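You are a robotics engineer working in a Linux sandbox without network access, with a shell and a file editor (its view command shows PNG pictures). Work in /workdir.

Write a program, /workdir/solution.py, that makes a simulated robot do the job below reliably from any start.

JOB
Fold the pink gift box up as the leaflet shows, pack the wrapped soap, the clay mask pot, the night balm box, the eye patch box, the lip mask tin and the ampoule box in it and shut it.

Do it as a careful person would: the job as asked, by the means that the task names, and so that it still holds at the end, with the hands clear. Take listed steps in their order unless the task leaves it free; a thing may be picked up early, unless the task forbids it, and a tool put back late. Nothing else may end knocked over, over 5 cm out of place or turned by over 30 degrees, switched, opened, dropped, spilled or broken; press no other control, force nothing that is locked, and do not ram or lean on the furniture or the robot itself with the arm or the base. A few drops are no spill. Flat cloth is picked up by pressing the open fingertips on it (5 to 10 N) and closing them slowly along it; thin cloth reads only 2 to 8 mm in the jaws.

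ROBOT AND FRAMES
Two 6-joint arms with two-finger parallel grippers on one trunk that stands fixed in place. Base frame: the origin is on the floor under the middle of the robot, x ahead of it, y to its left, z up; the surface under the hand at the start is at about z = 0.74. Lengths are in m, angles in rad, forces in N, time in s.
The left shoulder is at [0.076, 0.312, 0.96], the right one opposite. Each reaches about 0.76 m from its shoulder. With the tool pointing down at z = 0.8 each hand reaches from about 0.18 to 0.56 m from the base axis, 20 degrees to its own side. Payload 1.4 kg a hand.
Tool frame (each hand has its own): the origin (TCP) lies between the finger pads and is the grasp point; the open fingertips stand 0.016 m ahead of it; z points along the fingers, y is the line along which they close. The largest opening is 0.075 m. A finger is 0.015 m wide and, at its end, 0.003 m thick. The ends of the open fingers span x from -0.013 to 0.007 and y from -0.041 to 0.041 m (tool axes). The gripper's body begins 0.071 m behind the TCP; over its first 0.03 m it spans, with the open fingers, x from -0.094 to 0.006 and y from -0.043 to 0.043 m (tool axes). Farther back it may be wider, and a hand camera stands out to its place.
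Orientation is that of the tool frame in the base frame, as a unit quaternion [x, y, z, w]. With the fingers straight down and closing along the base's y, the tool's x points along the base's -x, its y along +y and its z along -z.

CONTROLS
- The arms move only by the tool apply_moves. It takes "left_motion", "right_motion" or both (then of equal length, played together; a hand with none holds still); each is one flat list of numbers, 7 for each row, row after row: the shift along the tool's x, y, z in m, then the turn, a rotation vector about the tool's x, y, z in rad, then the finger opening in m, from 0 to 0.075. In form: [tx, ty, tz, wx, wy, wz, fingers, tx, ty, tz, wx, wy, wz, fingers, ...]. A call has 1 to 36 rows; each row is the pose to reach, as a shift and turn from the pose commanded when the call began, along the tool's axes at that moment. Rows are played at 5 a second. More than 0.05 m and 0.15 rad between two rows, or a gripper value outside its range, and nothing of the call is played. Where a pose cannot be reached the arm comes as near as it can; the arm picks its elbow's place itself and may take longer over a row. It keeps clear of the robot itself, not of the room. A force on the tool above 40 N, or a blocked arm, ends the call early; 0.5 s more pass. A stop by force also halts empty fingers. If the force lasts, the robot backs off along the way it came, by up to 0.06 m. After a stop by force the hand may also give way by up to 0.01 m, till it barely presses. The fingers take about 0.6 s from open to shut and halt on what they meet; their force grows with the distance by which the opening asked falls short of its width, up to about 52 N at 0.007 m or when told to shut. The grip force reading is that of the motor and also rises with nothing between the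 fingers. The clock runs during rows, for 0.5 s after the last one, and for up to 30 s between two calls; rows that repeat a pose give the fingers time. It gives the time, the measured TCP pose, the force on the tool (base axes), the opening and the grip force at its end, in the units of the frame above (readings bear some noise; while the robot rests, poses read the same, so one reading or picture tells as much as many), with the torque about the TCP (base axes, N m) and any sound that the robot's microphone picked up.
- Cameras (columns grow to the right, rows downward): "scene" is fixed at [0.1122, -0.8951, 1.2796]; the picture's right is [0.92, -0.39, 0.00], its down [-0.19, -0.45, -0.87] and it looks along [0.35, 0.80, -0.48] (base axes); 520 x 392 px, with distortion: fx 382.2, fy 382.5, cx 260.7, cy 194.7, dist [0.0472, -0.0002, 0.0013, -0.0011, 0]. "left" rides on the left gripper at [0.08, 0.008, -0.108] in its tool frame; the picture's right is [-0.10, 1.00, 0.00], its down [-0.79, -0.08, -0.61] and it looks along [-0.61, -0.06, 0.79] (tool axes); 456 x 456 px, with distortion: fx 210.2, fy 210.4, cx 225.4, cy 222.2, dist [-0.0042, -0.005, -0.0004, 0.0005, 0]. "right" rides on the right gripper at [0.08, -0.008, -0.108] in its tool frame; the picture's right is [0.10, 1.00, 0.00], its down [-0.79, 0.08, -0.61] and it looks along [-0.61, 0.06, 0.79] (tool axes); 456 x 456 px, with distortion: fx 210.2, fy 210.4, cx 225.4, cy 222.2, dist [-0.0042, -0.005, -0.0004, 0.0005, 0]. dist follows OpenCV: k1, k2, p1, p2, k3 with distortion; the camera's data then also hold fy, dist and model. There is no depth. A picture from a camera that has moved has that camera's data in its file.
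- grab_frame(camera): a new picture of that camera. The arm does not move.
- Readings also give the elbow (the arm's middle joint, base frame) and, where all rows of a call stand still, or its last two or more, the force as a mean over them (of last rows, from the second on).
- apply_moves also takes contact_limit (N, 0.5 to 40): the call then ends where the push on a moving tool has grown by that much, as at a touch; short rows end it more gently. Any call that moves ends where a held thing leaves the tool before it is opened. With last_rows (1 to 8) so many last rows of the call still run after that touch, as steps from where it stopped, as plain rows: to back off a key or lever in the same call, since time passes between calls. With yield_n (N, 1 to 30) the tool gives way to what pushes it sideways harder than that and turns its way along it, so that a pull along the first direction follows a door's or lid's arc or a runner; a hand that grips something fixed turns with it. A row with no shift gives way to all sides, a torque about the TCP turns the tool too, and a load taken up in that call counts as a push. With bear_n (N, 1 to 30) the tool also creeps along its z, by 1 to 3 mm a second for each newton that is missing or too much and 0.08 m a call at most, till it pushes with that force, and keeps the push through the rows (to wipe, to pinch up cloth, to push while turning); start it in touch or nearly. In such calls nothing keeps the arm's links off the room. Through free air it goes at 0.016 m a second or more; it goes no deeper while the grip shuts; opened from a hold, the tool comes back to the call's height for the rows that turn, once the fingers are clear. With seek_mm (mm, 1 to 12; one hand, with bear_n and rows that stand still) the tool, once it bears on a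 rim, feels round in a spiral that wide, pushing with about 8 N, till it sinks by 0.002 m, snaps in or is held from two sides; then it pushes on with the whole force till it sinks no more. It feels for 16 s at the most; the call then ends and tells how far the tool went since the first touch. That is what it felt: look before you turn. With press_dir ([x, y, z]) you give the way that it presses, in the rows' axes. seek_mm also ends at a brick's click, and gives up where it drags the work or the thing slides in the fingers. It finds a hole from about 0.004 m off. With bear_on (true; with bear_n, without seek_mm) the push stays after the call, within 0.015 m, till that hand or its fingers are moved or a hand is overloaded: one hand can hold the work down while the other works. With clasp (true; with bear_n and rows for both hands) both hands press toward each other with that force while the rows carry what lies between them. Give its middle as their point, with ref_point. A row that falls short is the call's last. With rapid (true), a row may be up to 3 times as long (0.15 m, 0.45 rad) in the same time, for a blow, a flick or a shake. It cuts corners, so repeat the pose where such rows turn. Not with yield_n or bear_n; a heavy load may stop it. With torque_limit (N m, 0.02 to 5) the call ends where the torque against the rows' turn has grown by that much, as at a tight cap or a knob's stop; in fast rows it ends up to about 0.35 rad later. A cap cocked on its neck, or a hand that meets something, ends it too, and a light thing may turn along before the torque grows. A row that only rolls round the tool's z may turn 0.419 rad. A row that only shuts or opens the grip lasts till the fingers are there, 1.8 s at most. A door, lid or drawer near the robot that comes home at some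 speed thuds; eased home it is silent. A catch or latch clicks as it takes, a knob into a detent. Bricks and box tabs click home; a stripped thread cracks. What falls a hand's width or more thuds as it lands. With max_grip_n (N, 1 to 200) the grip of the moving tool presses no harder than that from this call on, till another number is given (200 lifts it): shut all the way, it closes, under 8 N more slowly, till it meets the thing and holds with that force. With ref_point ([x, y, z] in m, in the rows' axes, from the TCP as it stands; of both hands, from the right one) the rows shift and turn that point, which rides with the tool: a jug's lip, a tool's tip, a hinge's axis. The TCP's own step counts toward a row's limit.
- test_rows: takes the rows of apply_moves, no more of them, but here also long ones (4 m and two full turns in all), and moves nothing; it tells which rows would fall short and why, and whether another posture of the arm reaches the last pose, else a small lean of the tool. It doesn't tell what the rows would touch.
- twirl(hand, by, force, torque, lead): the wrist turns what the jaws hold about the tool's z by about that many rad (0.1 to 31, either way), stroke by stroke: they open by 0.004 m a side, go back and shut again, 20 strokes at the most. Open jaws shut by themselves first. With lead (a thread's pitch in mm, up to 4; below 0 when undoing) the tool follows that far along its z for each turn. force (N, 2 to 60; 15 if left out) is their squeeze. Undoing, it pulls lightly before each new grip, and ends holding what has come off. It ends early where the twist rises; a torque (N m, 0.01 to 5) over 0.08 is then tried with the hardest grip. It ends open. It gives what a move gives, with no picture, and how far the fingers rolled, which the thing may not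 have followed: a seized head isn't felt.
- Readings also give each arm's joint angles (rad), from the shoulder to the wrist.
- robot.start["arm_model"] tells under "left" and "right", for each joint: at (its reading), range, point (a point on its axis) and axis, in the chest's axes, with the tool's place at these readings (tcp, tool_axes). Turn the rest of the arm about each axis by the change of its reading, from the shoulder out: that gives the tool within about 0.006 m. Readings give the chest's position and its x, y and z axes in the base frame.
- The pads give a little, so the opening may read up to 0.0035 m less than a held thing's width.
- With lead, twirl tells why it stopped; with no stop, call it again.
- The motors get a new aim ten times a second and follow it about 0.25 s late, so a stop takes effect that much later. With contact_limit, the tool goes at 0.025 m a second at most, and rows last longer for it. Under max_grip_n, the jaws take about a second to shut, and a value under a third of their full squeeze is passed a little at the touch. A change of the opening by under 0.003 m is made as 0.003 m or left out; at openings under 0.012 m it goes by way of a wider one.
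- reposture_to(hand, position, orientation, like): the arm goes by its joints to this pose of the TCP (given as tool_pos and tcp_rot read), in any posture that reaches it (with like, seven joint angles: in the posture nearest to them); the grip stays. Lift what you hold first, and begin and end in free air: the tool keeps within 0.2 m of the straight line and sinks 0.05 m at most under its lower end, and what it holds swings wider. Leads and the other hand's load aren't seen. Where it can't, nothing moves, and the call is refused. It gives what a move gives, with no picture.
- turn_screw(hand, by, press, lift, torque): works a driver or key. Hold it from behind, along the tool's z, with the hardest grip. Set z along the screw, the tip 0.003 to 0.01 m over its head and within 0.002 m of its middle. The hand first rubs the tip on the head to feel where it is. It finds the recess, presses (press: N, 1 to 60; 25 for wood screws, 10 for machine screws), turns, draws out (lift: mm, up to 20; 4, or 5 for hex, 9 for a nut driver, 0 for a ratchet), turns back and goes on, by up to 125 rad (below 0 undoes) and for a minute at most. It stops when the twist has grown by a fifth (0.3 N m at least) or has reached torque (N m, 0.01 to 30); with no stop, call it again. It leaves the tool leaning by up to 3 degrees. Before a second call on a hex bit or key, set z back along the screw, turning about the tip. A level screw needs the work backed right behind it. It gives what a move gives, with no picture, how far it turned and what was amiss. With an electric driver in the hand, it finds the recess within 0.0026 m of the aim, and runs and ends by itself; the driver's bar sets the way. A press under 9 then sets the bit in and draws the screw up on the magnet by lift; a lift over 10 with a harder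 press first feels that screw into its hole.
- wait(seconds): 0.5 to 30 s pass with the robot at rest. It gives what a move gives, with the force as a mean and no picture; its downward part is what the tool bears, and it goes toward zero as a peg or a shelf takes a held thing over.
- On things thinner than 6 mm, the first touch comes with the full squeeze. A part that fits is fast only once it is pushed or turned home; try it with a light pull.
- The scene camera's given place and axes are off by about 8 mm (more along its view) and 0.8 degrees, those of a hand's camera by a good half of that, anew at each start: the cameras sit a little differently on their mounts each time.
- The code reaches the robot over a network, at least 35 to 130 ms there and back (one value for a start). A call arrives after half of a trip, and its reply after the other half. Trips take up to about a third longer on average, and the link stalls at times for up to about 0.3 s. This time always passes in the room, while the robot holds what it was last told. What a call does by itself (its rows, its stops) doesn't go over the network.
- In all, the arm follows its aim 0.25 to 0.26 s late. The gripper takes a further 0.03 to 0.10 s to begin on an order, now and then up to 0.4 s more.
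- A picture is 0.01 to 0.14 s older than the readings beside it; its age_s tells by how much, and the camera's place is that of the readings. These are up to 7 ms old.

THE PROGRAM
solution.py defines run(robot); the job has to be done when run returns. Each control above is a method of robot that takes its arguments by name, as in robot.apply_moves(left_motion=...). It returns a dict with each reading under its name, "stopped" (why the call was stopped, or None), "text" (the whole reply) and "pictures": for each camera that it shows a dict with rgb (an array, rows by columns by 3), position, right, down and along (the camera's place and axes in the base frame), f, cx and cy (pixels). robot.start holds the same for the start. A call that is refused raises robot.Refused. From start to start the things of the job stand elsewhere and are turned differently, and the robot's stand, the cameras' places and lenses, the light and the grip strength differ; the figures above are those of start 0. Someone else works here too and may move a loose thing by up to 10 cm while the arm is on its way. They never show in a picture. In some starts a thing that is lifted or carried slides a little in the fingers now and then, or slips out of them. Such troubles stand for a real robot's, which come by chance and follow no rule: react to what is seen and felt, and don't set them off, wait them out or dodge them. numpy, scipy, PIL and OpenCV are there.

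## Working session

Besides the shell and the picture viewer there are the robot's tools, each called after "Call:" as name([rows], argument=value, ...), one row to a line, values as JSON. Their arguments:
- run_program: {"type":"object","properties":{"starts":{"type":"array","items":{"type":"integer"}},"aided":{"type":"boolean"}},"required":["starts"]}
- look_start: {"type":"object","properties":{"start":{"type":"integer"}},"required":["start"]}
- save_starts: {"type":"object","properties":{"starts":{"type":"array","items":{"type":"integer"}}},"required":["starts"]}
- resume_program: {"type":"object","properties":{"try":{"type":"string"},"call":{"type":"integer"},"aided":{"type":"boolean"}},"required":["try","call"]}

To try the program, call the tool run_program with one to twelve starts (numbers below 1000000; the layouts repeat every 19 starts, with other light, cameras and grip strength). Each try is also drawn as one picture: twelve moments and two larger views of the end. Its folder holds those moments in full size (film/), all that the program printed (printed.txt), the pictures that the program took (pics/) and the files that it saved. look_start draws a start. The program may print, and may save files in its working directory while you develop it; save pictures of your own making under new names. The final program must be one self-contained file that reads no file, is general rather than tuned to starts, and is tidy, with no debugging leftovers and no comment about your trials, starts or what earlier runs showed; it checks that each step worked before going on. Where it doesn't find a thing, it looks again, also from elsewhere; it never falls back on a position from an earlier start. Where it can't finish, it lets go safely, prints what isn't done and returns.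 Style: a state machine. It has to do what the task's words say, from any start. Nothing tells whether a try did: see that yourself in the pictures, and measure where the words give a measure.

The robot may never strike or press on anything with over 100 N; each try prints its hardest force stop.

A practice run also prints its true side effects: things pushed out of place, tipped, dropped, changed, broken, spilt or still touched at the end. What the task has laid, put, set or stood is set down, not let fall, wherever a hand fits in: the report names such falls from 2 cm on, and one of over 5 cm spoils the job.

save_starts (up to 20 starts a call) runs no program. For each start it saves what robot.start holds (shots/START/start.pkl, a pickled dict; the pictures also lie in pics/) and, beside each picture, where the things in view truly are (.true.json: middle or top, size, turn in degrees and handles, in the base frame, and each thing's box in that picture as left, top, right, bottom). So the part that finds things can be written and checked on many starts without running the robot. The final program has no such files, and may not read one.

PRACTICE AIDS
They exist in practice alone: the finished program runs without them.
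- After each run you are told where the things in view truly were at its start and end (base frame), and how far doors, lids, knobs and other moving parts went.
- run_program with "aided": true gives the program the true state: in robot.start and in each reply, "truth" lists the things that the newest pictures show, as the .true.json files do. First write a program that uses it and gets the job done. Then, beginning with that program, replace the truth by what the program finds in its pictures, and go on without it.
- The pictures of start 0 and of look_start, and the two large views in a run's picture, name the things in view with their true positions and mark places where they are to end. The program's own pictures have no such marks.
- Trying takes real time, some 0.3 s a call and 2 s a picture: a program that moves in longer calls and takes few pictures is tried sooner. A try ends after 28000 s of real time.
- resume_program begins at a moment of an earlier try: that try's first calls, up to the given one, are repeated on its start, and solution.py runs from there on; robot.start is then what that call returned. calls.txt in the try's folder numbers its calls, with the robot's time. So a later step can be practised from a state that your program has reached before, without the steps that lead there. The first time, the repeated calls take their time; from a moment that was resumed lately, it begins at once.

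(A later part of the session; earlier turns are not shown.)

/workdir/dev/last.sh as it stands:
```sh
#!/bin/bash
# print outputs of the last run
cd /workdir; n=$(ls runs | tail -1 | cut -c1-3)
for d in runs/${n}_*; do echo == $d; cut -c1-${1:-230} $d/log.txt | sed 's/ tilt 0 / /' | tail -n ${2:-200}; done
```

Call:
run_program(starts=[0,19,38,15], aided=true)

```text
start 0: the program ran to its end; ended at 60 s after 47 calls; force stops 0; side effects: none; picture: runs/009_start0/film.png
truly, at the start (base frame, m): pink gift box middle [0.423, -0.202, 0.741], turned -176.0 degrees; wrapped soap middle [0.517, 0.177, 0.755], turned -103.0 degrees; pink gift box inside top [0.423, -0.203, 0.742], turned -176.0 degrees; clay mask pot middle [0.505, 0.088, 0.755], turned -86.0 degrees; night balm box middle [0.585, 0.077, 0.755], turned -104.0 degrees; eye patch box middle [0.438, 0.188, 0.754], turned -94.0 degrees; lip mask tin middle [0.426, 0.099, 0.753], turned -107.0 degrees; ampoule box middle [0.597, 0.166, 0.753], turned -95.0 degrees; pink gift box right front ear middle [0.294, -0.11, 0.741], turned to -0.0 degrees (shut 90.0, open 0.0); pink gift box inner wall middle [0.411, -0.045, 0.741], turned to -0.0 degrees (shut 90.0, open 0.0); pink gift box wall top middle [0.414, -0.073, 0.741], turned to -0.0 degrees (shut 90.0, open 0.0); pink gift box front wall middle [0.416, -0.101, 0.741], turned to -0.0 degrees (shut 90.0, open 0.0); pink gift box right side middle [0.301, -0.211, 0.741], turned to 0.0 degrees (shut 90.0, open 0.0); pink gift box right back ear middle [0.309, -0.31, 0.741], turned to 0.0 degrees (shut 90.0, open 0.0); pink gift box left front ear middle [0.537, -0.092, 0.741], turned to -0.0 degrees (shut 90.0, open 0.0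); pink gift box back wall middle [0.43, -0.302, 0.741], turned to -0.0 degrees (shut 90.0, open 0.0)
truly, at the end (base frame, m): pink gift box middle [0.429, -0.183, 0.741], turned -177.0 degrees; wrapped soap middle [0.517, 0.177, 0.755], turned -103.0 degrees; pink gift box inside top [0.429, -0.184, 0.742], turned -177.0 degrees; clay mask pot middle [0.505, 0.088, 0.755], turned -86.0 degrees; night balm box middle [0.585, 0.077, 0.755], turned -104.0 degrees; eye patch box middle [0.438, 0.188, 0.754], turned -94.0 degrees; lip mask tin middle [0.426, 0.099, 0.753], turned -107.0 degrees; ampoule box middle [0.597, 0.166, 0.753], turned -95.0 degrees; pink gift box lid flap middle [0.444, -0.473, 0.741], turned to -0.0 degrees (shut 90.0, open 0.0); pink gift box front wall middle [0.423, -0.082, 0.741], turned to 0.0 degrees (shut 90.0, open 0.0); pink gift box wall top middle [0.422, -0.054, 0.741], turned to 0.0 degrees (shut 90.0, open 0.0); pink gift box left side middle [0.551, -0.177, 0.741], turned to 0.0 degrees (shut 90.0, open 0.0); pink gift box inner wall middle [0.42, -0.026, 0.741], turned to 0.0 degrees (shut 90.0, open 0.0); pink gift box left front ear middle [0.545, -0.075, 0.741], turned to 0.0 degrees (shut 90.0, open 0.0); pink gift box lid middle [0.439, -0.381, 0.741], turned to 0.0 degrees (shut 90.0, open 0.0); pink gift box back wall middle [0.434, -0.284, 0.741], turned to -0.0 degrees (shut 90.0, open 0.0)
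truly, parts that move: pink gift box right front ear turns from 90 (shut) to 0 (open) degrees: -0 at the start, -0 to -0 on the way, 0 at the end; pink gift box inner wall turns from 90 (shut) to 0 (open) degrees: -0 at the start, -0 to -0 on the way, 0 at the end; pink gift box wall top turns from 90 (shut) to 0 (open) degrees: -0 at the start, -0 to -0 on the way, 0 at the end; pink gift box front wall turns from 90 (shut) to 0 (open) degrees: -0 at the start, -0 to -0 on the way, 0 at the end; pink gift box right side turns from 90 (shut) to 0 (open) degrees: 0 at the start, 0 to 0 on the way, 0 at the end; pink gift box right back ear turns from 90 (shut) to 0 (open) degrees: 0 at the start, 0 to 0 on the way, 0 at the end; pink gift box left front ear turns from 90 (shut) to 0 (open) degrees: -0 at the start, -0 to -0 on the way, 0 at the end; pink gift box back wall turns from 90 (shut) to 0 (open) degrees: -0 at the start, -0 to -0 on the way, -0 at the end

start 19: the program ran to its end; ended at 53 s after 47 calls; force stops 0; side effects: none; picture: runs/009_start19/film.png
truly, at the start (base frame, m): pink gift box middle [0.423, -0.202, 0.741], turned -176.0 degrees; wrapped soap middle [0.517, 0.177, 0.755], turned -103.0 degrees; pink gift box inside top [0.423, -0.203, 0.742], turned -176.0 degrees; clay mask pot middle [0.505, 0.088, 0.755], turned -86.0 degrees; night balm box middle [0.585, 0.077, 0.755], turned -104.0 degrees; eye patch box middle [0.438, 0.188, 0.754], turned -94.0 degrees; lip mask tin middle [0.426, 0.099, 0.753], turned -107.0 degrees; ampoule box middle [0.597, 0.166, 0.753], turned -95.0 degrees; pink gift box right front ear middle [0.294, -0.11, 0.741], turned to -0.0 degrees (shut 90.0, open 0.0); pink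 gift box right side middle [0.301, -0.211, 0.741], turned to 0.0 degrees (shut 90.0, open 0.0); pink gift box wall top middle [0.414, -0.073, 0.741], turned to -0.0 degrees (shut 90.0, open 0.0); pink gift box front wall middle [0.416, -0.101, 0.741], turned to -0.0 degrees (shut 90.0, open 0.0); pink gift box inner wall middle [0.411, -0.045, 0.741], turned to -0.0 degrees (shut 90.0, open 0.0); pink gift box right back ear middle [0.309, -0.31, 0.741], turned to 0.0 degrees (shut 90.0, open 0.0); pink gift box back wall middle [0.43, -0.302, 0.741], turned to -0.0 degrees (shut 90.0, open 0.0); pink gift box left front ear middle [0.537, -0.092, 0.741], turned to -0.0 degrees (shut 90.0, open 0.0)
truly, at the end (base frame, m): pink gift box middle [0.428, -0.209, 0.741], turned -176.0 degrees; wrapped soap middle [0.517, 0.177, 0.755], turned -103.0 degrees; pink gift box inside top [0.428, -0.21, 0.742], turned -176.0 degrees; clay mask pot middle [0.505, 0.088, 0.755], turned -86.0 degrees; night balm box middle [0.585, 0.077, 0.755], turned -104.0 degrees; eye patch box middle [0.438, 0.188, 0.754], turned -94.0 degrees; lip mask tin middle [0.426, 0.099, 0.753], turned -107.0 degrees; pink gift box front wall middle [0.421, -0.108, 0.741], turned to 0.0 degrees (shut 90.0, open 0.0); pink gift box lid flap middle [0.448, -0.499, 0.741], turned to 0.0 degrees (shut 90.0, open 0.0); pink gift box wall top middle [0.419, -0.08, 0.741], turned to -0.0 degrees (shut 90.0, open 0.0); pink gift box inner wall middle [0.417, -0.052, 0.741], turned to -0.0 degrees (shut 90.0, open 0.0); pink gift box left front ear middle [0.543, -0.099, 0.741], turned to 0.0 degrees (shut 90.0, open 0.0); pink gift box left side middle [0.55, -0.201, 0.741], turned to 0.0 degrees (shut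 90.0, open 0.0); pink gift box right front ear middle [0.3, -0.116, 0.741], turned to 0.0 degrees (shut 90.0, open 0.0); pink gift box lid middle [0.441, -0.406, 0.741], turned to 0.0 degrees (shut 90.0, open 0.0); pink gift box right side middle [0.306, -0.217, 0.741], turned to 0.0 degrees (shut 90.0, open 0.0)
truly, parts that move: pink gift box right front ear turns from 90 (shut) to 0 (open) degrees: -0 at the start, -0 to -0 on the way, 0 at the end; pink gift box right side turns from 90 (shut) to 0 (open) degrees: 0 at the start, 0 to 0 on the way, 0 at the end; pink gift box wall top turns from 90 (shut) to 0 (open) degrees: -0 at the start, -0 to -0 on the way, -0 at the end; pink gift box front wall turns from 90 (shut) to 0 (open) degrees: -0 at the start, -0 to -0 on the way, 0 at the end; pink gift box inner wall turns from 90 (shut) to 0 (open) degrees: -0 at the start, -0 to -0 on the way, -0 at the end; pink gift box right back ear turns from 90 (shut) to 0 (open) degrees: 0 at the start, 0 to 0 on the way, 0 at the end; pink gift box back wall turns from 90 (shut) to 0 (open) degrees: -0 at the start, -0 to -0 on the way, -0 at the end; pink gift box left front ear turns from 90 (shut) to 0 (open) degrees: -0 at the start, -0 to -0 on the way, 0 at the end

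start 38: the program ran to its end; ended at 57 s after 47 calls; force stops 0; side effects: gift box is still touched; picture: runs/009_start38/film.png
truly, at the start (base frame, m): pink gift box middle [0.423, -0.202, 0.741], turned -176.0 degrees; wrapped soap middle [0.517, 0.177, 0.755], turned -103.0 degrees; pink gift box inside top [0.423, -0.203, 0.742], turned -176.0 degrees; clay mask pot middle [0.505, 0.088, 0.755], turned -86.0 degrees; night balm box middle [0.585, 0.077, 0.755], turned -104.0 degrees; eye patch box middle [0.438, 0.188, 0.754], turned -94.0 degrees; lip mask tin middle [0.426, 0.099, 0.753], turned -107.0 degrees; ampoule box middle [0.597, 0.166, 0.753], turned -95.0 degrees; pink gift box right front ear middle [0.294, -0.11, 0.741], turned to -0.0 degrees (shut 90.0, open 0.0); pink gift box right side middle [0.301, -0.211, 0.741], turned to 0.0 degrees (shut 90.0, open 0.0); pink gift box wall top middle [0.414, -0.073, 0.741], turned to -0.0 degrees (shut 90.0, open 0.0); pink gift box inner wall middle [0.411, -0.045, 0.741], turned to -0.0 degrees (shut 90.0, open 0.0); pink gift box front wall middle [0.416, -0.101, 0.741], turned to -0.0 degrees (shut 90.0, open 0.0); pink gift box right back ear middle [0.309, -0.31, 0.741], turned to 0.0 degrees (shut 90.0, open 0.0); pink gift box left front ear middle [0.537, -0.092, 0.741], turned to -0.0 degrees (shut 90.0, open 0.0); pink gift box back wall middle [0.43, -0.302, 0.741], turned to -0.0 degrees (shut 90.0, open 0.0)
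truly, at the end (base frame, m): pink gift box middle [0.427, -0.207, 0.741], turned -176.0 degrees; wrapped soap middle [0.517, 0.177, 0.755], turned -103.0 degrees; pink gift box inside top [0.428, -0.208, 0.742], turned -176.0 degrees; clay mask pot middle [0.505, 0.088, 0.755], turned -86.0 degrees; night balm box middle [0.585, 0.077, 0.755], turned -104.0 degrees; eye patch box middle [0.438, 0.188, 0.754], turned -94.0 degrees; lip mask tin middle [0.426, 0.099, 0.753], turned -107.0 degrees; ampoule box middle [0.597, 0.166, 0.753], turned -95.0 degrees; pink gift box front wall middle [0.421, -0.106, 0.741], turned to 0.0 degrees (shut 90.0, open 0.0); pink gift box lid flap middle [0.447, -0.497, 0.741], turned to -0.0 degrees (shut 90.0, open 0.0); pink gift box wall top middle [0.419, -0.078, 0.741], turned to -0.0 degrees (shut 90.0, open 0.0); pink gift box inner wall middle [0.417, -0.05, 0.741], turned to -0.0 degrees (shut 90.0, open 0.0); pink gift box left front ear middle [0.542, -0.097, 0.741], turned to 0.0 degrees (shut 90.0, open 0.0); pink gift box left side middle [0.549, -0.198, 0.741], turned to 0.0 degrees (shut 90.0, open 0.0); pink gift box lid middle [0.441, -0.404, 0.741], turned to 0.0 degrees (shut 90.0, open 0.0); pink gift box right front ear middle [0.299, -0.113, 0.741], turned to 0.0 degrees (shut 90.0, open 0.0)
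truly, parts that move: pink gift box right front ear turns from 90 (shut) to 0 (open) degrees: -0 at the start, -0 to -0 on the way, 0 at the end; pink gift box right side turns from 90 (shut) to 0 (open) degrees: 0 at the start, 0 to 0 on the way, 0 at the end; pink gift box wall top turns from 90 (shut) to 0 (open) degrees: -0 at the start, -0 to -0 on the way, -0 at the end; pink gift box inner wall turns from 90 (shut) to 0 (open) degrees: -0 at the start, -0 to -0 on the way, -0 at the end; pink gift box front wall turns from 90 (shut) to 0 (open) degrees: -0 at the start, -0 to -0 on the way, 0 at the end; pink gift box right back ear turns from 90 (shut) to 0 (open) degrees: 0 at the start, 0 to 0 on the way, 0 at the end; pink gift box left front ear turns from 90 (shut) to 0 (open) degrees: -0 at the start, -0 to -0 on the way, 0 at the end; pink gift box back wall turns from 90 (shut) to 0 (open) degrees: -0 at the start, -0 to -0 on the way, -0 at the end

start 15: the program ran to its end; ended at 92 s after 55 calls; force stops 0; side effects: gift box front is still touched; picture: runs/009_start15/film.png
truly, at the start (base frame, m): pink gift box middle [0.496, -0.226, 0.741], turned 176.0 degrees; wrapped soap middle [0.625, 0.176, 0.755], turned -103.0 degrees; pink gift box inside top [0.496, -0.227, 0.742], turned 176.0 degrees; clay mask pot middle [0.613, 0.087, 0.755], turned -86.0 degrees; night balm box middle [0.693, 0.076, 0.755], turned -104.0 degrees; eye patch box middle [0.546, 0.187, 0.754], turned -94.0 degrees; lip mask tin middle [0.534, 0.097, 0.753], turned -107.0 degrees; ampoule box middle [0.705, 0.165, 0.753], turned -95.0 degrees; pink gift box right front ear middle [0.382, -0.116, 0.741], turned to -0.0 degrees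 (shut 90.0, open 0.0); pink gift box right side middle [0.375, -0.217, 0.741], turned to 0.0 degrees (shut 90.0, open 0.0); pink gift box front wall middle [0.504, -0.125, 0.741], turned to -0.0 degrees (shut 90.0, open 0.0); pink gift box wall top middle [0.506, -0.097, 0.741], turned to -0.0 degrees (shut 90.0, open 0.0); pink gift box right back ear middle [0.368, -0.317, 0.741], turned to 0.0 degrees (shut 90.0, open 0.0); pink gift box inner wall middle [0.508, -0.069, 0.741], turned to -0.0 degrees (shut 90.0, open 0.0); pink gift box back wall middle [0.489, -0.326, 0.741], turned to -0.0 degrees (shut 90.0, open 0.0); pink gift box right lid wing middle [0.369, -0.418, 0.741], turned to 0.0 degrees (shut 90.0, open 0.0)
truly, at the end (base frame, m): pink gift box middle [0.48, -0.23, 0.741], turned -179.0 degrees; wrapped soap middle [0.625, 0.176, 0.755], turned -103.0 degrees; pink gift box inside top [0.48, -0.231, 0.742], turned -179.0 degrees; clay mask pot middle [0.613, 0.087, 0.755], turned -86.0 degrees; night balm box middle [0.693, 0.076, 0.755], turned -104.0 degrees; eye patch box middle [0.546, 0.187, 0.754], turned -94.0 degrees; lip mask tin middle [0.534, 0.097, 0.753], turned -107.0 degrees; ampoule box middle [0.705, 0.165, 0.753], turned -95.0 degrees; pink gift box right side middle [0.357, -0.233, 0.741], turned to -0.0 degrees (shut 90.0, open 0.0); pink gift box front wall middle [0.477, -0.129, 0.741], turned to 0.0 degrees (shut 90.0, open 0.0); pink gift box wall top middle [0.476, -0.101, 0.741], turned to 1.2 degrees (shut 90.0, open 0.0); pink gift box inner wall middle [0.475, -0.073, 0.742], turned to 0.2 degrees (shut 90.0, open 0.0); pink gift box right back ear middle [0.36, -0.333, 0.741], turned to 0.0 degrees (shut 90.0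, open 0.0); pink gift box right front ear middle [0.355, -0.132, 0.741], turned to 1.0 degrees (shut 90.0, open 0.0); pink gift box left front ear middle [0.599, -0.125, 0.742], turned to 1.1 degrees (shut 90.0, open 0.0); pink gift box back wall middle [0.482, -0.331, 0.741], turned to -0.2 degrees (shut 90.0, open 0.0)
truly, parts that move: pink gift box right front ear turns from 90 (shut) to 0 (open) degrees: -0 at the start, -0 to 9 on the way, 1 at the end; pink gift box right side turns from 90 (shut) to 0 (open) degrees: 0 at the start, 0 to 11.2 on the way, -0 at the end; pink gift box front wall turns from 90 (shut) to 0 (open) degrees: -0 at the start, -0 to 9.5 on the way, 0 at the end; pink gift box wall top turns from 90 (shut) to 0 (open) degrees: -0 at the start, -0 to 2.1 on the way, 1.2 at the end; pink gift box right back ear turns from 90 (shut) to 0 (open) degrees: 0 at the start, 0 to 0 on the way, 0 at the end; pink gift box inner wall turns from 90 (shut) to 0 (open) degrees: -0 at the start, -0 to 0.2 on the way, 0.2 at the end; pink gift box back wall turns from 90 (shut) to 0 (open) degrees: -0 at the start, -2.4 to -0 on the way, -0.2 at the end; pink gift box right lid wing turns from 90 (shut) to 0 (open) degrees: 0 at the start, 0 to 0 on the way, 0 at the end
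```

```bash
cd /workdir; dev/last.sh 190
```

```text
== runs/009_start0
#1  l: tip [ 449.1 -142.7  842.8] err [ 0.4 -2.7  2.8] F [-6.7, 7.5, -0.6] w 0.0 r: tip [ 447.2 -524.7  801.4] err [ 1.8 -1.4  1.4] F [-6.8, 3.9, 0.5] w 74.9  box [0.423, -0.202, 0.741] -176
#4 pin l: tip [ 450.1 -144.   738.1] err [ 1.3 -3.9 15.8] F [-8.1, 7.8, 18.1] w 0.0  box [0.425, -0.205, 0.741] -176.0  
--- variant [-0.01  0.09 -1.  ] [-1.   -0.07 -0.  ] 0.075
-322 -0.5 [ -20.5 -324.9    0.9] [-3.0, 1.6, 2.3] box [0.427, -0.207, 0.741] -176.0  
-310 -0.5 [ -20.3 -321.1    1.1] [4.0, -5.4, 0.4] box [0.427, -0.207, 0.741] -176.0  
-298 -0.5 [ -19.6 -315.3    1.4] [4.7, -8.3, -0.7] box [0.427, -0.206, 0.741] -176.0  lid flap=0.2;
-298 1 [ -19.1 -313.     1. ] [-0.2, -4.9, 0.1] box [0.428, -0.204, 0.741] -176.0  
-298 2 [ -18.6 -311.9    1.5] [1.7, -4.6, -2.4] box [0.429, -0.202, 0.741] -176.0  
-298 3 [ -18.6 -311.3    2.6] [2.9, -4.5, -3.5] box [0.429, -0.202, 0.741] -176.0  lid=0.3;
-298 4 [ -18.6 -311.2    2.9] [3.7, -4.4, -3.2] box [0.429, -0.202, 0.741] -176.0  lid=0.4;
-298 6 [ -18.4 -311.     4.9] [1.8, -3.5, -2.2] box [0.429, -0.202, 0.741] -176.0  lid=0.7;
-298 9 [ -18.4 -311.1    7.4] [0.0, -3.2, -2.3] box [0.429, -0.202, 0.741] -176.0  lid=1.1;
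--- variant [-0.02  0.26 -0.97] [-1.   -0.07 -0.  ] 0.075
-322 -0.5 [ -20.2 -324.3    1.3] [-1.7, 1.6, 1.4] box [0.429, -0.202, 0.741] -176.0  
-310 -0.5 [ -18.7 -321.5    1. ] [5.5, -6.8, 3.7] box [0.429, -0.202, 0.741] -176.0  
-298 -0.5 [ -18.3 -314.6    1.2] [4.5, -6.9, 2.1] box [0.429, -0.202, 0.741] -176.0  
-298 1 [ -18.3 -314.1    1.3] [5.6, -5.6, 2.2] box [0.429, -0.202, 0.741] -176.0  
-298 2 [ -18.3 -307.3    1.4] [4.2, -4.3, 1.5] box [0.429, -0.194, 0.741] -176.0  
-298 3 [ -18.  -306.3    1.5] [-2.5, -0.4, -1.7] box [0.429, -0.193, 0.741] -176.0  
-298 4 [ -17.9 -306.2    1.8] [4.2, -3.4, -1.6] box [0.429, -0.193, 0.741] -176.0  
-298 6 [ -17.4 -305.5    3.1] [4.6, -3.1, -2.2] box [0.429, -0.193, 0.741] -177.0  
-298 9 [ -19.2 -302.2    6.7] [4.9, -3.3, -3.3] box [0.429, -0.192, 0.741] -177.0  
--- variant [-0.03  0.42 -0.91] [-1.   -0.07 -0.  ] 0.075
-322 -0.5 [ -19.5 -325.6    1.7] [-7.3, 5.2, 2.0] box [0.429, -0.192, 0.741] -177.0  
-310 -0.5 [ -18.7 -321.9    1.1] [5.3, -7.3, 4.8] box [0.429, -0.192, 0.741] -177.0  
-298 -0.5 [ -18.4 -319.7    0.7] [4.4, -9.7, 6.3] box [0.429, -0.192, 0.741] -177.0  
-298 1 [ -18.  -318.     1.1] [4.0, -8.2, 5.2] box [0.429, -0.192, 0.741] -177.0  
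-298 2 [ -17.7 -316.1    1.3] [4.2, -7.9, 3.6] box [0.429, -0.192, 0.741] -177.0  
-298 3 [ -17.3 -305.6    2.8] [-1.8, -0.5, 1.5] box [0.429, -0.184, 0.741] -177.0  
-298 4 [ -17.4 -303.8    3.1] [2.0, -1.0, 0.5] box [0.429, -0.183, 0.741] -177.0  
-298 6 [ -18.2 -302.8    3.9] [2.9, -1.9, 0.0] box [0.429, -0.183, 0.741] -177.0  
-298 9 [ -20.  -301.9    5.3] [0.2, -0.8, -1.9] box [0.429, -0.183, 0.741] -177.0  
== runs/009_start15
#6 dragged r: tip [ 404.3 -221.3  778. ] err [ 3.2  1.9 -2.5] F [0.6, -0.4, -1.8] w 75.0  box [0.461, -0.223, 0.741] 178.0  
  !! reach left 0.027862927218276587 [ 0.8132  1.4411  0.0349  1.1391  1.4977 -0.1269]
#7  l: tip [ 481.4 -136.5  848.5] err [-11.5  32.6   8.5] F [-1.3, 0.9, 0.2] w 0.0 r: tip [ 331.6 -234.6  851.8] err [ 0.8  2.2 -4.6] F [3.0, -1.5, 0.7] w 75.0  box [0.461, -0.223, 0.741] 17
  !! reach left 0.023763392025339947 [ 0.8132  1.408   0.4349  0.7758  1.4977 -0.1271]
#8  l: tip [ 472.7 -127.7  759.3] err [-20.2  41.4   7.3] F [-4.7, 6.2, 1.5] w 0.0 r: tip [ 329.9 -235.2  738. ] err [-0.9  1.6 -6.5] F [0.1, -1.8, 1.9] w 75.0  box [0.461, -0.223, 0.741] 17
  !! reach left 0.015453833615263009 [ 0.8132  1.6412  0.0349  0.9426  1.4977 -0.1271]
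  !! reach left 0.014980612521400536 [ 0.8132  1.6391  0.0349  0.9446  1.4977 -0.1271]
#10 pin l: tip [ 474.  -129.9  742. ] err [-18.9  39.2   8.9] F [-1.2, 2.1, 8.5] w 0.0  box [0.463, -0.224, 0.741] 178.0  
#13  r: tip [ 353.6 -233.8  738.9] err [-2.1  3.8 -5.6] F [-3.4, -0.9, 2.7] w 75.0  box [0.465, -0.226, 0.741] 178.0  
#15 15 r: tip [ 358.6 -233.   757.5] err [-2.6  4.9 -9.3] F [-0.4, 0.4, -4.5] w 75.0  box [0.469, -0.228, 0.745] 179.0 3 front wall=2.9; right side=6.2; right front ear=2.5; left front ear=2
#16 30 r: tip [ 360.2 -233.7  765.1] err [ -4.9   4.3 -11.4] F [-1.0, 0.1, -4.8] w 75.0  box [0.47, -0.228, 0.749] 179.0 6 front wall=6.0; right side=8.8; right front ear=5.4; left front ear
#17 back r: tip [ 359.6 -233.2  738.8] err [-1.6  4.6 -7.3] F [-0.1, 0.4, 2.5] w 75.0  box [0.47, -0.228, 0.741] 179.0  right side=1.1; right front ear=1.3; left front ear=1.3; back wall=-0.
#21 45 r: tip [ 363.9 -234.   772.7] err [ -7.6   4.2 -12. ] F [-1.2, -0.5, -5.0] w 75.0  box [0.473, -0.229, 0.753] -180.0 9 front wall=8.5; right side=11.2; wall top=0.4; right front ear=7
#22 60 r: tip [ 370.5 -235.6  778.6] err [ -9.3   2.9 -12.5] F [-2.2, -0.1, -5.0] w 75.0  box [0.479, -0.228, 0.758] -179.0 12 front wall=9.5; right side=10.3; wall top=2.1; inner wall=0.2; 
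#23 back r: tip [ 359.  -234.8  740.3] err [-2.2  3.  -5.8] F [0.0, 0.9, 2.0] w 75.0  box [0.48, -0.23, 0.741] -179.0  wall top=1.2; inner wall=0.2; right front ear=1.0; left front ear=1.1;
#29 75 r: tip [ 394.2 -232.8  789.1] err [ 4.8  6.  -6. ] F [-3.2, 0.8, 1.5] w 75.0  box [0.48, -0.23, 0.741] -179.0  wall top=1.2; inner wall=0.2; right front ear=1.0; left front ear=1.1; b
#30 90 r: tip [ 404.9 -233.   790.6] err [ 5.1  6.1 -5.8] F [-3.7, 0.8, 0.9] w 75.0  box [0.48, -0.23, 0.741] -179.0  wall top=1.2; inner wall=0.2; right front ear=1.0; left front ear=1.1; b
#31 back r: tip [ 359.8 -234.2  738.8] err [-1.4  3.6 -7.3] F [-1.7, -0.6, 2.8] w 75.0  box [0.48, -0.23, 0.741] -179.0  wall top=1.2; inner wall=0.2; right front ear=1.0; left front ear=1.1
#39 105 r: tip [ 411.7 -231.4  787.9] err [ 1.6  8.1 -7.2] F [-4.2, -0.5, 2.1] w 75.0  box [0.48, -0.23, 0.741] -179.0  wall top=1.2; inner wall=0.2; right front ear=1.0; left front ear=1.1;
#40 120 r: tip [ 421.6 -231.4  784.8] err [ 1.9  8.4 -6.3] F [-3.7, 0.1, 1.5] w 75.0  box [0.48, -0.23, 0.741] -179.0  wall top=1.2; inner wall=0.2; right front ear=1.0; left front ear=1.1; 
#41 back r: tip [ 359.3 -235.8  739.8] err [-1.9  2.  -6.3] F [-0.3, 0.4, 3.1] w 75.0  box [0.48, -0.23, 0.741] -179.0  wall top=1.2; inner wall=0.2; right front ear=1.0; left front ear=1.1;
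#51 135 r: tip [ 426.7 -232.   777.2] err [-1.3  8.1 -7.6] F [-4.1, 0.1, 1.4] w 75.0  box [0.48, -0.23, 0.741] -179.0  wall top=1.2; inner wall=0.2; right front ear=1.0; back wall=-0.2; left
#52 150 r: tip [ 434.  -231.3  768.4] err [-0.4  9.  -8.1] F [-3.6, 0.2, 1.4] w 75.0  box [0.48, -0.23, 0.741] -179.0  wall top=1.2; inner wall=0.2; back wall=-0.2; right front ear=1.0; left
#53 back r: tip [ 358.7 -235.   740.4] err [-2.5  2.8 -5.7] F [-0.3, 0.5, 3.0] w 75.0  box [0.48, -0.23, 0.741] -179.0  wall top=1.2; inner wall=0.2; right front ear=1.0; left front ear=1.1;
box [0.48, -0.23, 0.741] -179.0  wall top=1.2; inner wall=0.2; right front ear=1.0; left front ear=1.1; back wall=-0.2;
== runs/009_start19
#1  l: tip [ 451.9 -142.1  843.7] err [ 3.1 -2.1  3.7] F [-5.8, 6.4, -0.8] w 0.0 r: tip [ 445.7 -525.2  801.9] err [ 0.2 -1.9  1.9] F [-5.9, 3.3, 0.1] w 75.0  box [0.423, -0.202, 0.741] -176
#4 pin l: tip [ 451.7 -143.5  738.3] err [ 3.  -3.4 15.6] F [-6.0, 6.0, 17.6] w 0.0  box [0.427, -0.207, 0.741] -176.0  
--- variant [-0.02  0.26 -0.97] [-1.   -0.07 -0.  ] 0
-322 -0.5 [ -22.9 -324.7   14.9] [5.4, -3.9, -2.9] box [0.428, -0.208, 0.741] -176.0  
-310 -0.5 [ -24.7 -311.7   16.1] [6.5, -5.8, -1.8] box [0.428, -0.208, 0.741] -176.0  
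-298 -0.5 [ -24.9 -300.3   15.8] [7.8, -5.8, -1.0] box [0.428, -0.208, 0.741] -176.0  
-298 1 [ -24.  -300.4   16.9] [3.2, -3.4, -1.8] box [0.428, -0.208, 0.741] -176.0  
-298 2 [ -23.7 -300.2   18.3] [6.5, -4.6, -1.6] box [0.428, -0.208, 0.741] -176.0  
-298 3 [ -21.7 -302.    19.5] [-0.3, 1.7, -1.4] box [0.428, -0.208, 0.741] -176.0  
-298 4 [ -21.6 -302.    19.8] [1.9, -1.3, -1.1] box [0.428, -0.208, 0.741] -176.0  
-298 6 [ -22.  -301.6   20.4] [2.8, -2.5, -2.1] box [0.428, -0.208, 0.741] -176.0  
-298 9 [ -22.5 -301.2   22.6] [0.8, -1.4, -2.7] box [0.428, -0.208, 0.741] -176.0  
--- variant [-0.03  0.5  -0.87] [-1.   -0.07 -0.  ] 0
  !! reach right 0.09642866287826596 [-0.6458  1.3658  0.4349  1.4787  1.1837 -0.7856]
  !! reach right 0.07312435485096005 [-0.6458  1.3846  0.534   1.4114  1.1838 -0.785 ]
  !! reach right 0.0684642042825241 [-0.6458  1.4399  0.501   1.419   1.1838 -0.7855]
  !! reach right 0.06443701280369851 [-0.6458  1.4173  0.501   1.4257  1.1838 -0.7855]
-322 -0.5 [ -20.2 -334.8    1.4] [7.1, -4.3, 5.4] box [0.428, -0.209, 0.741] -176.0  
  !! reach right 0.06641678370967574 [-0.6284  1.417   0.503   1.4764  1.1778 -0.7685]
-310 -0.5 [ -19.3 -331.4    0.4] [5.7, -7.1, 9.9] box [0.428, -0.209, 0.741] -176.0  
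  !! reach right 0.07826524667459815 [-0.6105  1.6159  0.1037  1.5359  1.1715 -0.75  ]
-298 -0.5 [ -19.3 -330.    -0.5] [3.8, -10.4, 15.0] box [0.428, -0.209, 0.741] -176.0  
  !! reach right 0.06862704913748705 [-0.6105  1.4516  0.4194  1.5359  1.1715 -0.7509]
-298 1 [ -19.2 -330.    -0.2] [4.9, -10.5, 13.0] box [0.428, -0.209, 0.741] -176.0  
  !! reach right 0.024989026230796484 [-0.6105  1.5624  0.2085  1.5359  1.1716 -0.751 ]
-298 2 [ -19.2 -330.    -0. ] [1.5, -8.5, 11.4] box [0.428, -0.209, 0.741] -176.0  
  !! reach right 0.04130670469106159 [-0.6105  1.6115  0.0981  1.5359  1.1716 -0.7498]
-298 3 [ -19.1 -330.     0.2] [-0.8, -6.6, 10.7] box [0.428, -0.209, 0.741] -176.0  
  !! reach right 0.026319343482027018 [-0.6105  1.5602  0.2048  1.5359  1.1716 -0.751 ]
-298 4 [ -18.9 -330.1    0.4] [-3.1, -5.3, 8.1] box [0.428, -0.209, 0.741] -176.0  
  !! reach right 0.027473247746581983 [-0.6105  1.5576  0.2018  1.5359  1.1716 -0.751 ]
-298 6 [ -18.6 -325.2    1. ] [7.3, -9.2, 6.4] box [0.428, -0.209, 0.741] -176.0  
  !! reach right 0.01056824738688435 [-0.6105  1.5037  0.3043  1.5359  1.1716 -0.7513]
-298 9 [ -18.8 -323.6    1.9] [0.4, -1.3, -0.8] box [0.428, -0.209, 0.741] -176.0  
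  !! reach right 0.04858234622242534 [-0.6571  1.6057  0.0349  1.5359  1.1878 -0.7967]
--- variant [-0.05  0.71 -0.71] [-1.   -0.07 -0.  ] 0
  !! reach right 0.12479570697222729 [-0.6989  1.3859  0.48    1.3982  1.0361 -0.9307]
  !! reach right 0.11736054280182906 [-0.6988  1.45    0.475   1.3946  1.0364 -0.931 ]
  !! reach right 0.11399383121048098 [-0.6988  1.5066  0.4349  1.404   1.0364 -0.9314]
  !! reach right 0.11185988400830103 [-0.6988  1.4833  0.4349  1.4073  1.0364 -0.9315]
-322 -0.5 [ -18.4 -348.4    1.1] [-8.9, 5.7, 7.8] box [0.428, -0.209, 0.741] -176.0  
  !! reach right 0.11112942492036317 [-0.683   1.4855  0.4349  1.4166  1.0275 -0.9171]
-310 -0.5 [ -17.3 -344.7   -0. ] [4.2, -7.4, 12.4] box [0.428, -0.209, 0.741] -176.0  
  !! reach right 0.09124678637452162 [-0.6668  1.4292  0.574   1.3753  1.0182 -0.897 ]
-298 -0.5 [ -18.4 -342.3   -2.1] [3.3, -9.3, 17.8] box [0.428, -0.209, 0.741] -176.0  
  !! reach right 0.0854420202686719 [-0.6667  1.6822  0.0349  1.5359  1.0186 -0.902 ]
-298 1 [ -18.4 -342.1   -2.1] [3.5, -9.3, 18.5] box [0.428, -0.209, 0.741] -176.0  
  !! reach right 0.08591456337801355 [-0.6667  1.6801  0.0349  1.5359  1.0186 -0.902 ]
-298 2 [ -17.5 -342.9   -1.4] [1.8, -7.1, 17.7] box [0.428, -0.209, 0.741] -176.0  
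  !! reach right 0.08638803003364258 [-0.6667  1.6781  0.0349  1.5359  1.0185 -0.902 ]
-298 3 [ -17.2 -343.1   -1.1] [2.2, -8.0, 17.2] box [0.428, -0.209, 0.741] -176.0  
  !! reach right 0.08686282890517694 [-0.6667  1.676   0.0349  1.5359  1.0185 -0.902 ]
-298 4 [ -17.1 -343.1   -1. ] [-3.6, -5.1, 16.2] box [0.428, -0.209, 0.741] -176.0  
  !! reach right 0.08782254488785626 [-0.6667  1.6718  0.0349  1.5359  1.0185 -0.902 ]
-298 6 [ -16.9 -342.9   -0.5] [2.9, -10.7, 13.9] box [0.428, -0.209, 0.741] -176.0  
  !! reach right 0.08926235817660313 [-0.6667  1.6655  0.0349  1.5359  1.0185 -0.902 ]
-298 9 [ -16.8 -342.9   -0.2] [0.9, -8.0, 11.9] box [0.428, -0.209, 0.741] -176.0  
  !! reach right 0.09985938964969507 [-0.7091  1.6405  0.0349  1.5359  1.042  -0.9405]
== runs/009_start38
#1  l: tip [ 449.7 -139.8  844.7] err [0.9 0.2 4.7] F [-4.8, 6.7, -0.6] w 0.0 r: tip [ 448.5 -526.9  801.6] err [ 3.  -3.7  1.6] F [-6.9, 3.3, -0.4] w 75.0  box [0.423, -0.202, 0.741] -176.0
#4 pin l: tip [ 449.9 -141.1  739. ] err [ 1.2 -1.1 12.8] F [-6.8, 7.7, 16.1] w 0.0  box [0.425, -0.205, 0.741] -176.0  
--- variant [ 0.  0. -1.] [-0.07  1.    0.  ] 0
-322 -0.5 [ -19.2 -325.7    5.4] [-4.4, 3.8, -0.4] box [0.427, -0.207, 0.741] -176.0  
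-310 -0.5 [ -20.1 -319.5    3.3] [3.2, -6.4, 1.7] box [0.427, -0.207, 0.741] -176.0  
-298 -0.5 [ -18.6 -309.4    3.2] [4.1, -6.6, 1.8] box [0.427, -0.207, 0.741] -176.0  
-298 1 [ -18.2 -306.7    3.9] [1.6, -2.0, -1.6] box [0.427, -0.207, 0.741] -176.0  
-298 2 [ -18.9 -303.8    4.4] [-0.9, -0.2, -1.6] box [0.427, -0.207, 0.741] -176.0  
-298 3 [ -19.2 -303.6    4.7] [1.6, -1.5, -2.5] box [0.427, -0.207, 0.741] -176.0  
-298 4 [ -19.4 -303.6    6.2] [4.2, -3.4, -2.7] box [0.427, -0.207, 0.741] -176.0  
-298 6 [ -20.2 -304.2    7.7] [3.7, -2.4, -1.9] box [0.427, -0.207, 0.741] -176.0  
-298 9 [ -20.1 -303.    10.8] [0.7, -1.2, -2.6] box [0.427, -0.207, 0.741] -176.0  
--- variant [-0.02  0.26 -0.97] [-0.07  0.96  0.26] 0
-322 -0.5 [ -20.8 -325.5    3.9] [-4.3, 3.1, 0.8] box [0.427, -0.208, 0.741] -176.0  
-310 -0.5 [ -19.8 -322.4    3.3] [4.1, -9.4, 4.4] box [0.427, -0.208, 0.741] -176.0  
-298 -0.5 [ -19.  -318.3    2.5] [1.6, -11.2, 6.0] box [0.427, -0.208, 0.741] -176.0  
-298 1 [ -19.  -318.1    2.5] [2.3, -10.8, 5.4] box [0.427, -0.208, 0.741] -176.0  
-298 2 [ -18.9 -317.4    3. ] [3.7, -10.8, 5.3] box [0.427, -0.208, 0.741] -176.0  
-298 3 [ -18.6 -305.9    6.6] [-1.9, 2.6, 1.1] box [0.427, -0.208, 0.741] -176.0  
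-298 4 [ -19.  -304.8    7.2] [-2.1, 1.6, 1.2] box [0.427, -0.208, 0.741] -176.0  
-298 6 [ -19.  -304.2    7.7] [0.1, -0.6, 0.3] box [0.427, -0.208, 0.741] -176.0  
-298 9 [ -19.9 -303.5    9. ] [-2.5, 1.9, -0.8] box [0.427, -0.208, 0.741] -176.0  
--- variant [-0.03  0.5  -0.87] [-0.06  0.86  0.5 ] 0
  !! reach right 0.08678814282438561 [-0.7621  1.3949  0.4797  1.4708  1.2269  0.6708]
  !! reach right 0.07335690339374286 [-0.7621  1.4403  0.515   1.4336  1.227   0.6711]
  !! reach right 0.0723799061589911 [-0.7621  1.5077  0.454   1.4554  1.2271  0.6704]
  !! reach right 0.07307501354593421 [-0.7621  1.4862  0.4349  1.4829  1.227   0.6703]
-322 -0.5 [ -19.5 -329.1    4.8] [-3.1, 4.3, 2.1] box [0.427, -0.208, 0.741] -176.0  
  !! reach right 0.07399313659460634 [-0.7463  1.4868  0.4349  1.5359  1.221   0.6846]
-310 -0.5 [ -18.3 -327.7    3.9] [2.9, -10.6, 7.8] box [0.427, -0.208, 0.741] -176.0  
  !! reach right 0.07756068877617639 [-0.73    1.5161  0.3971  1.5359  1.2149  0.6997]
-298 -0.5 [ -17.9 -325.9    2.4] [0.3, -13.9, 14.1] box [0.427, -0.208, 0.741] -176.0  
  !! reach right 0.026171693052409458 [-0.73    1.5128  0.3977  1.5359  1.2149  0.6997]
-298 1 [ -17.9 -326.     2.6] [0.5, -14.0, 12.8] box [0.427, -0.208, 0.741] -176.0  
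  !! reach right 0.026738735243405514 [-0.73    1.5107  0.3979  1.5359  1.2149  0.6997]
-298 2 [ -17.9 -326.     2.7] [-1.2, -12.1, 12.0] box [0.427, -0.208, 0.741] -176.0  
  !! reach right 0.027328167213127422 [-0.73    1.5087  0.398   1.5359  1.2149  0.6997]
-298 3 [ -17.8 -326.1    2.8] [-0.5, -13.0, 11.4] box [0.427, -0.208, 0.741] -176.0  
  !! reach right 0.02794036313347673 [-0.73    1.5067  0.3979  1.5359  1.2149  0.6997]
-298 4 [ -18.1 -325.5    3.1] [1.4, -13.6, 10.7] box [0.427, -0.208, 0.741] -176.0  
  !! reach right 0.029234981159124318 [-0.73    1.5029  0.3974  1.5359  1.2149  0.6997]
-298 6 [ -17.9 -324.3    3.4] [-0.4, -11.4, 8.6] box [0.427, -0.208, 0.741] -176.0  
  !! reach right 0.03136236432342487 [-0.73    1.4978  0.3954  1.5359  1.2149  0.6997]
-298 9 [ -20.3 -307.5    5.8] [3.9, -3.2, 0.7] box [0.427, -0.207, 0.741] -176.0  
  !! reach right 0.043884499585842944 [-0.7724  1.6531  0.0349  1.5359  1.2309  0.6612]
```

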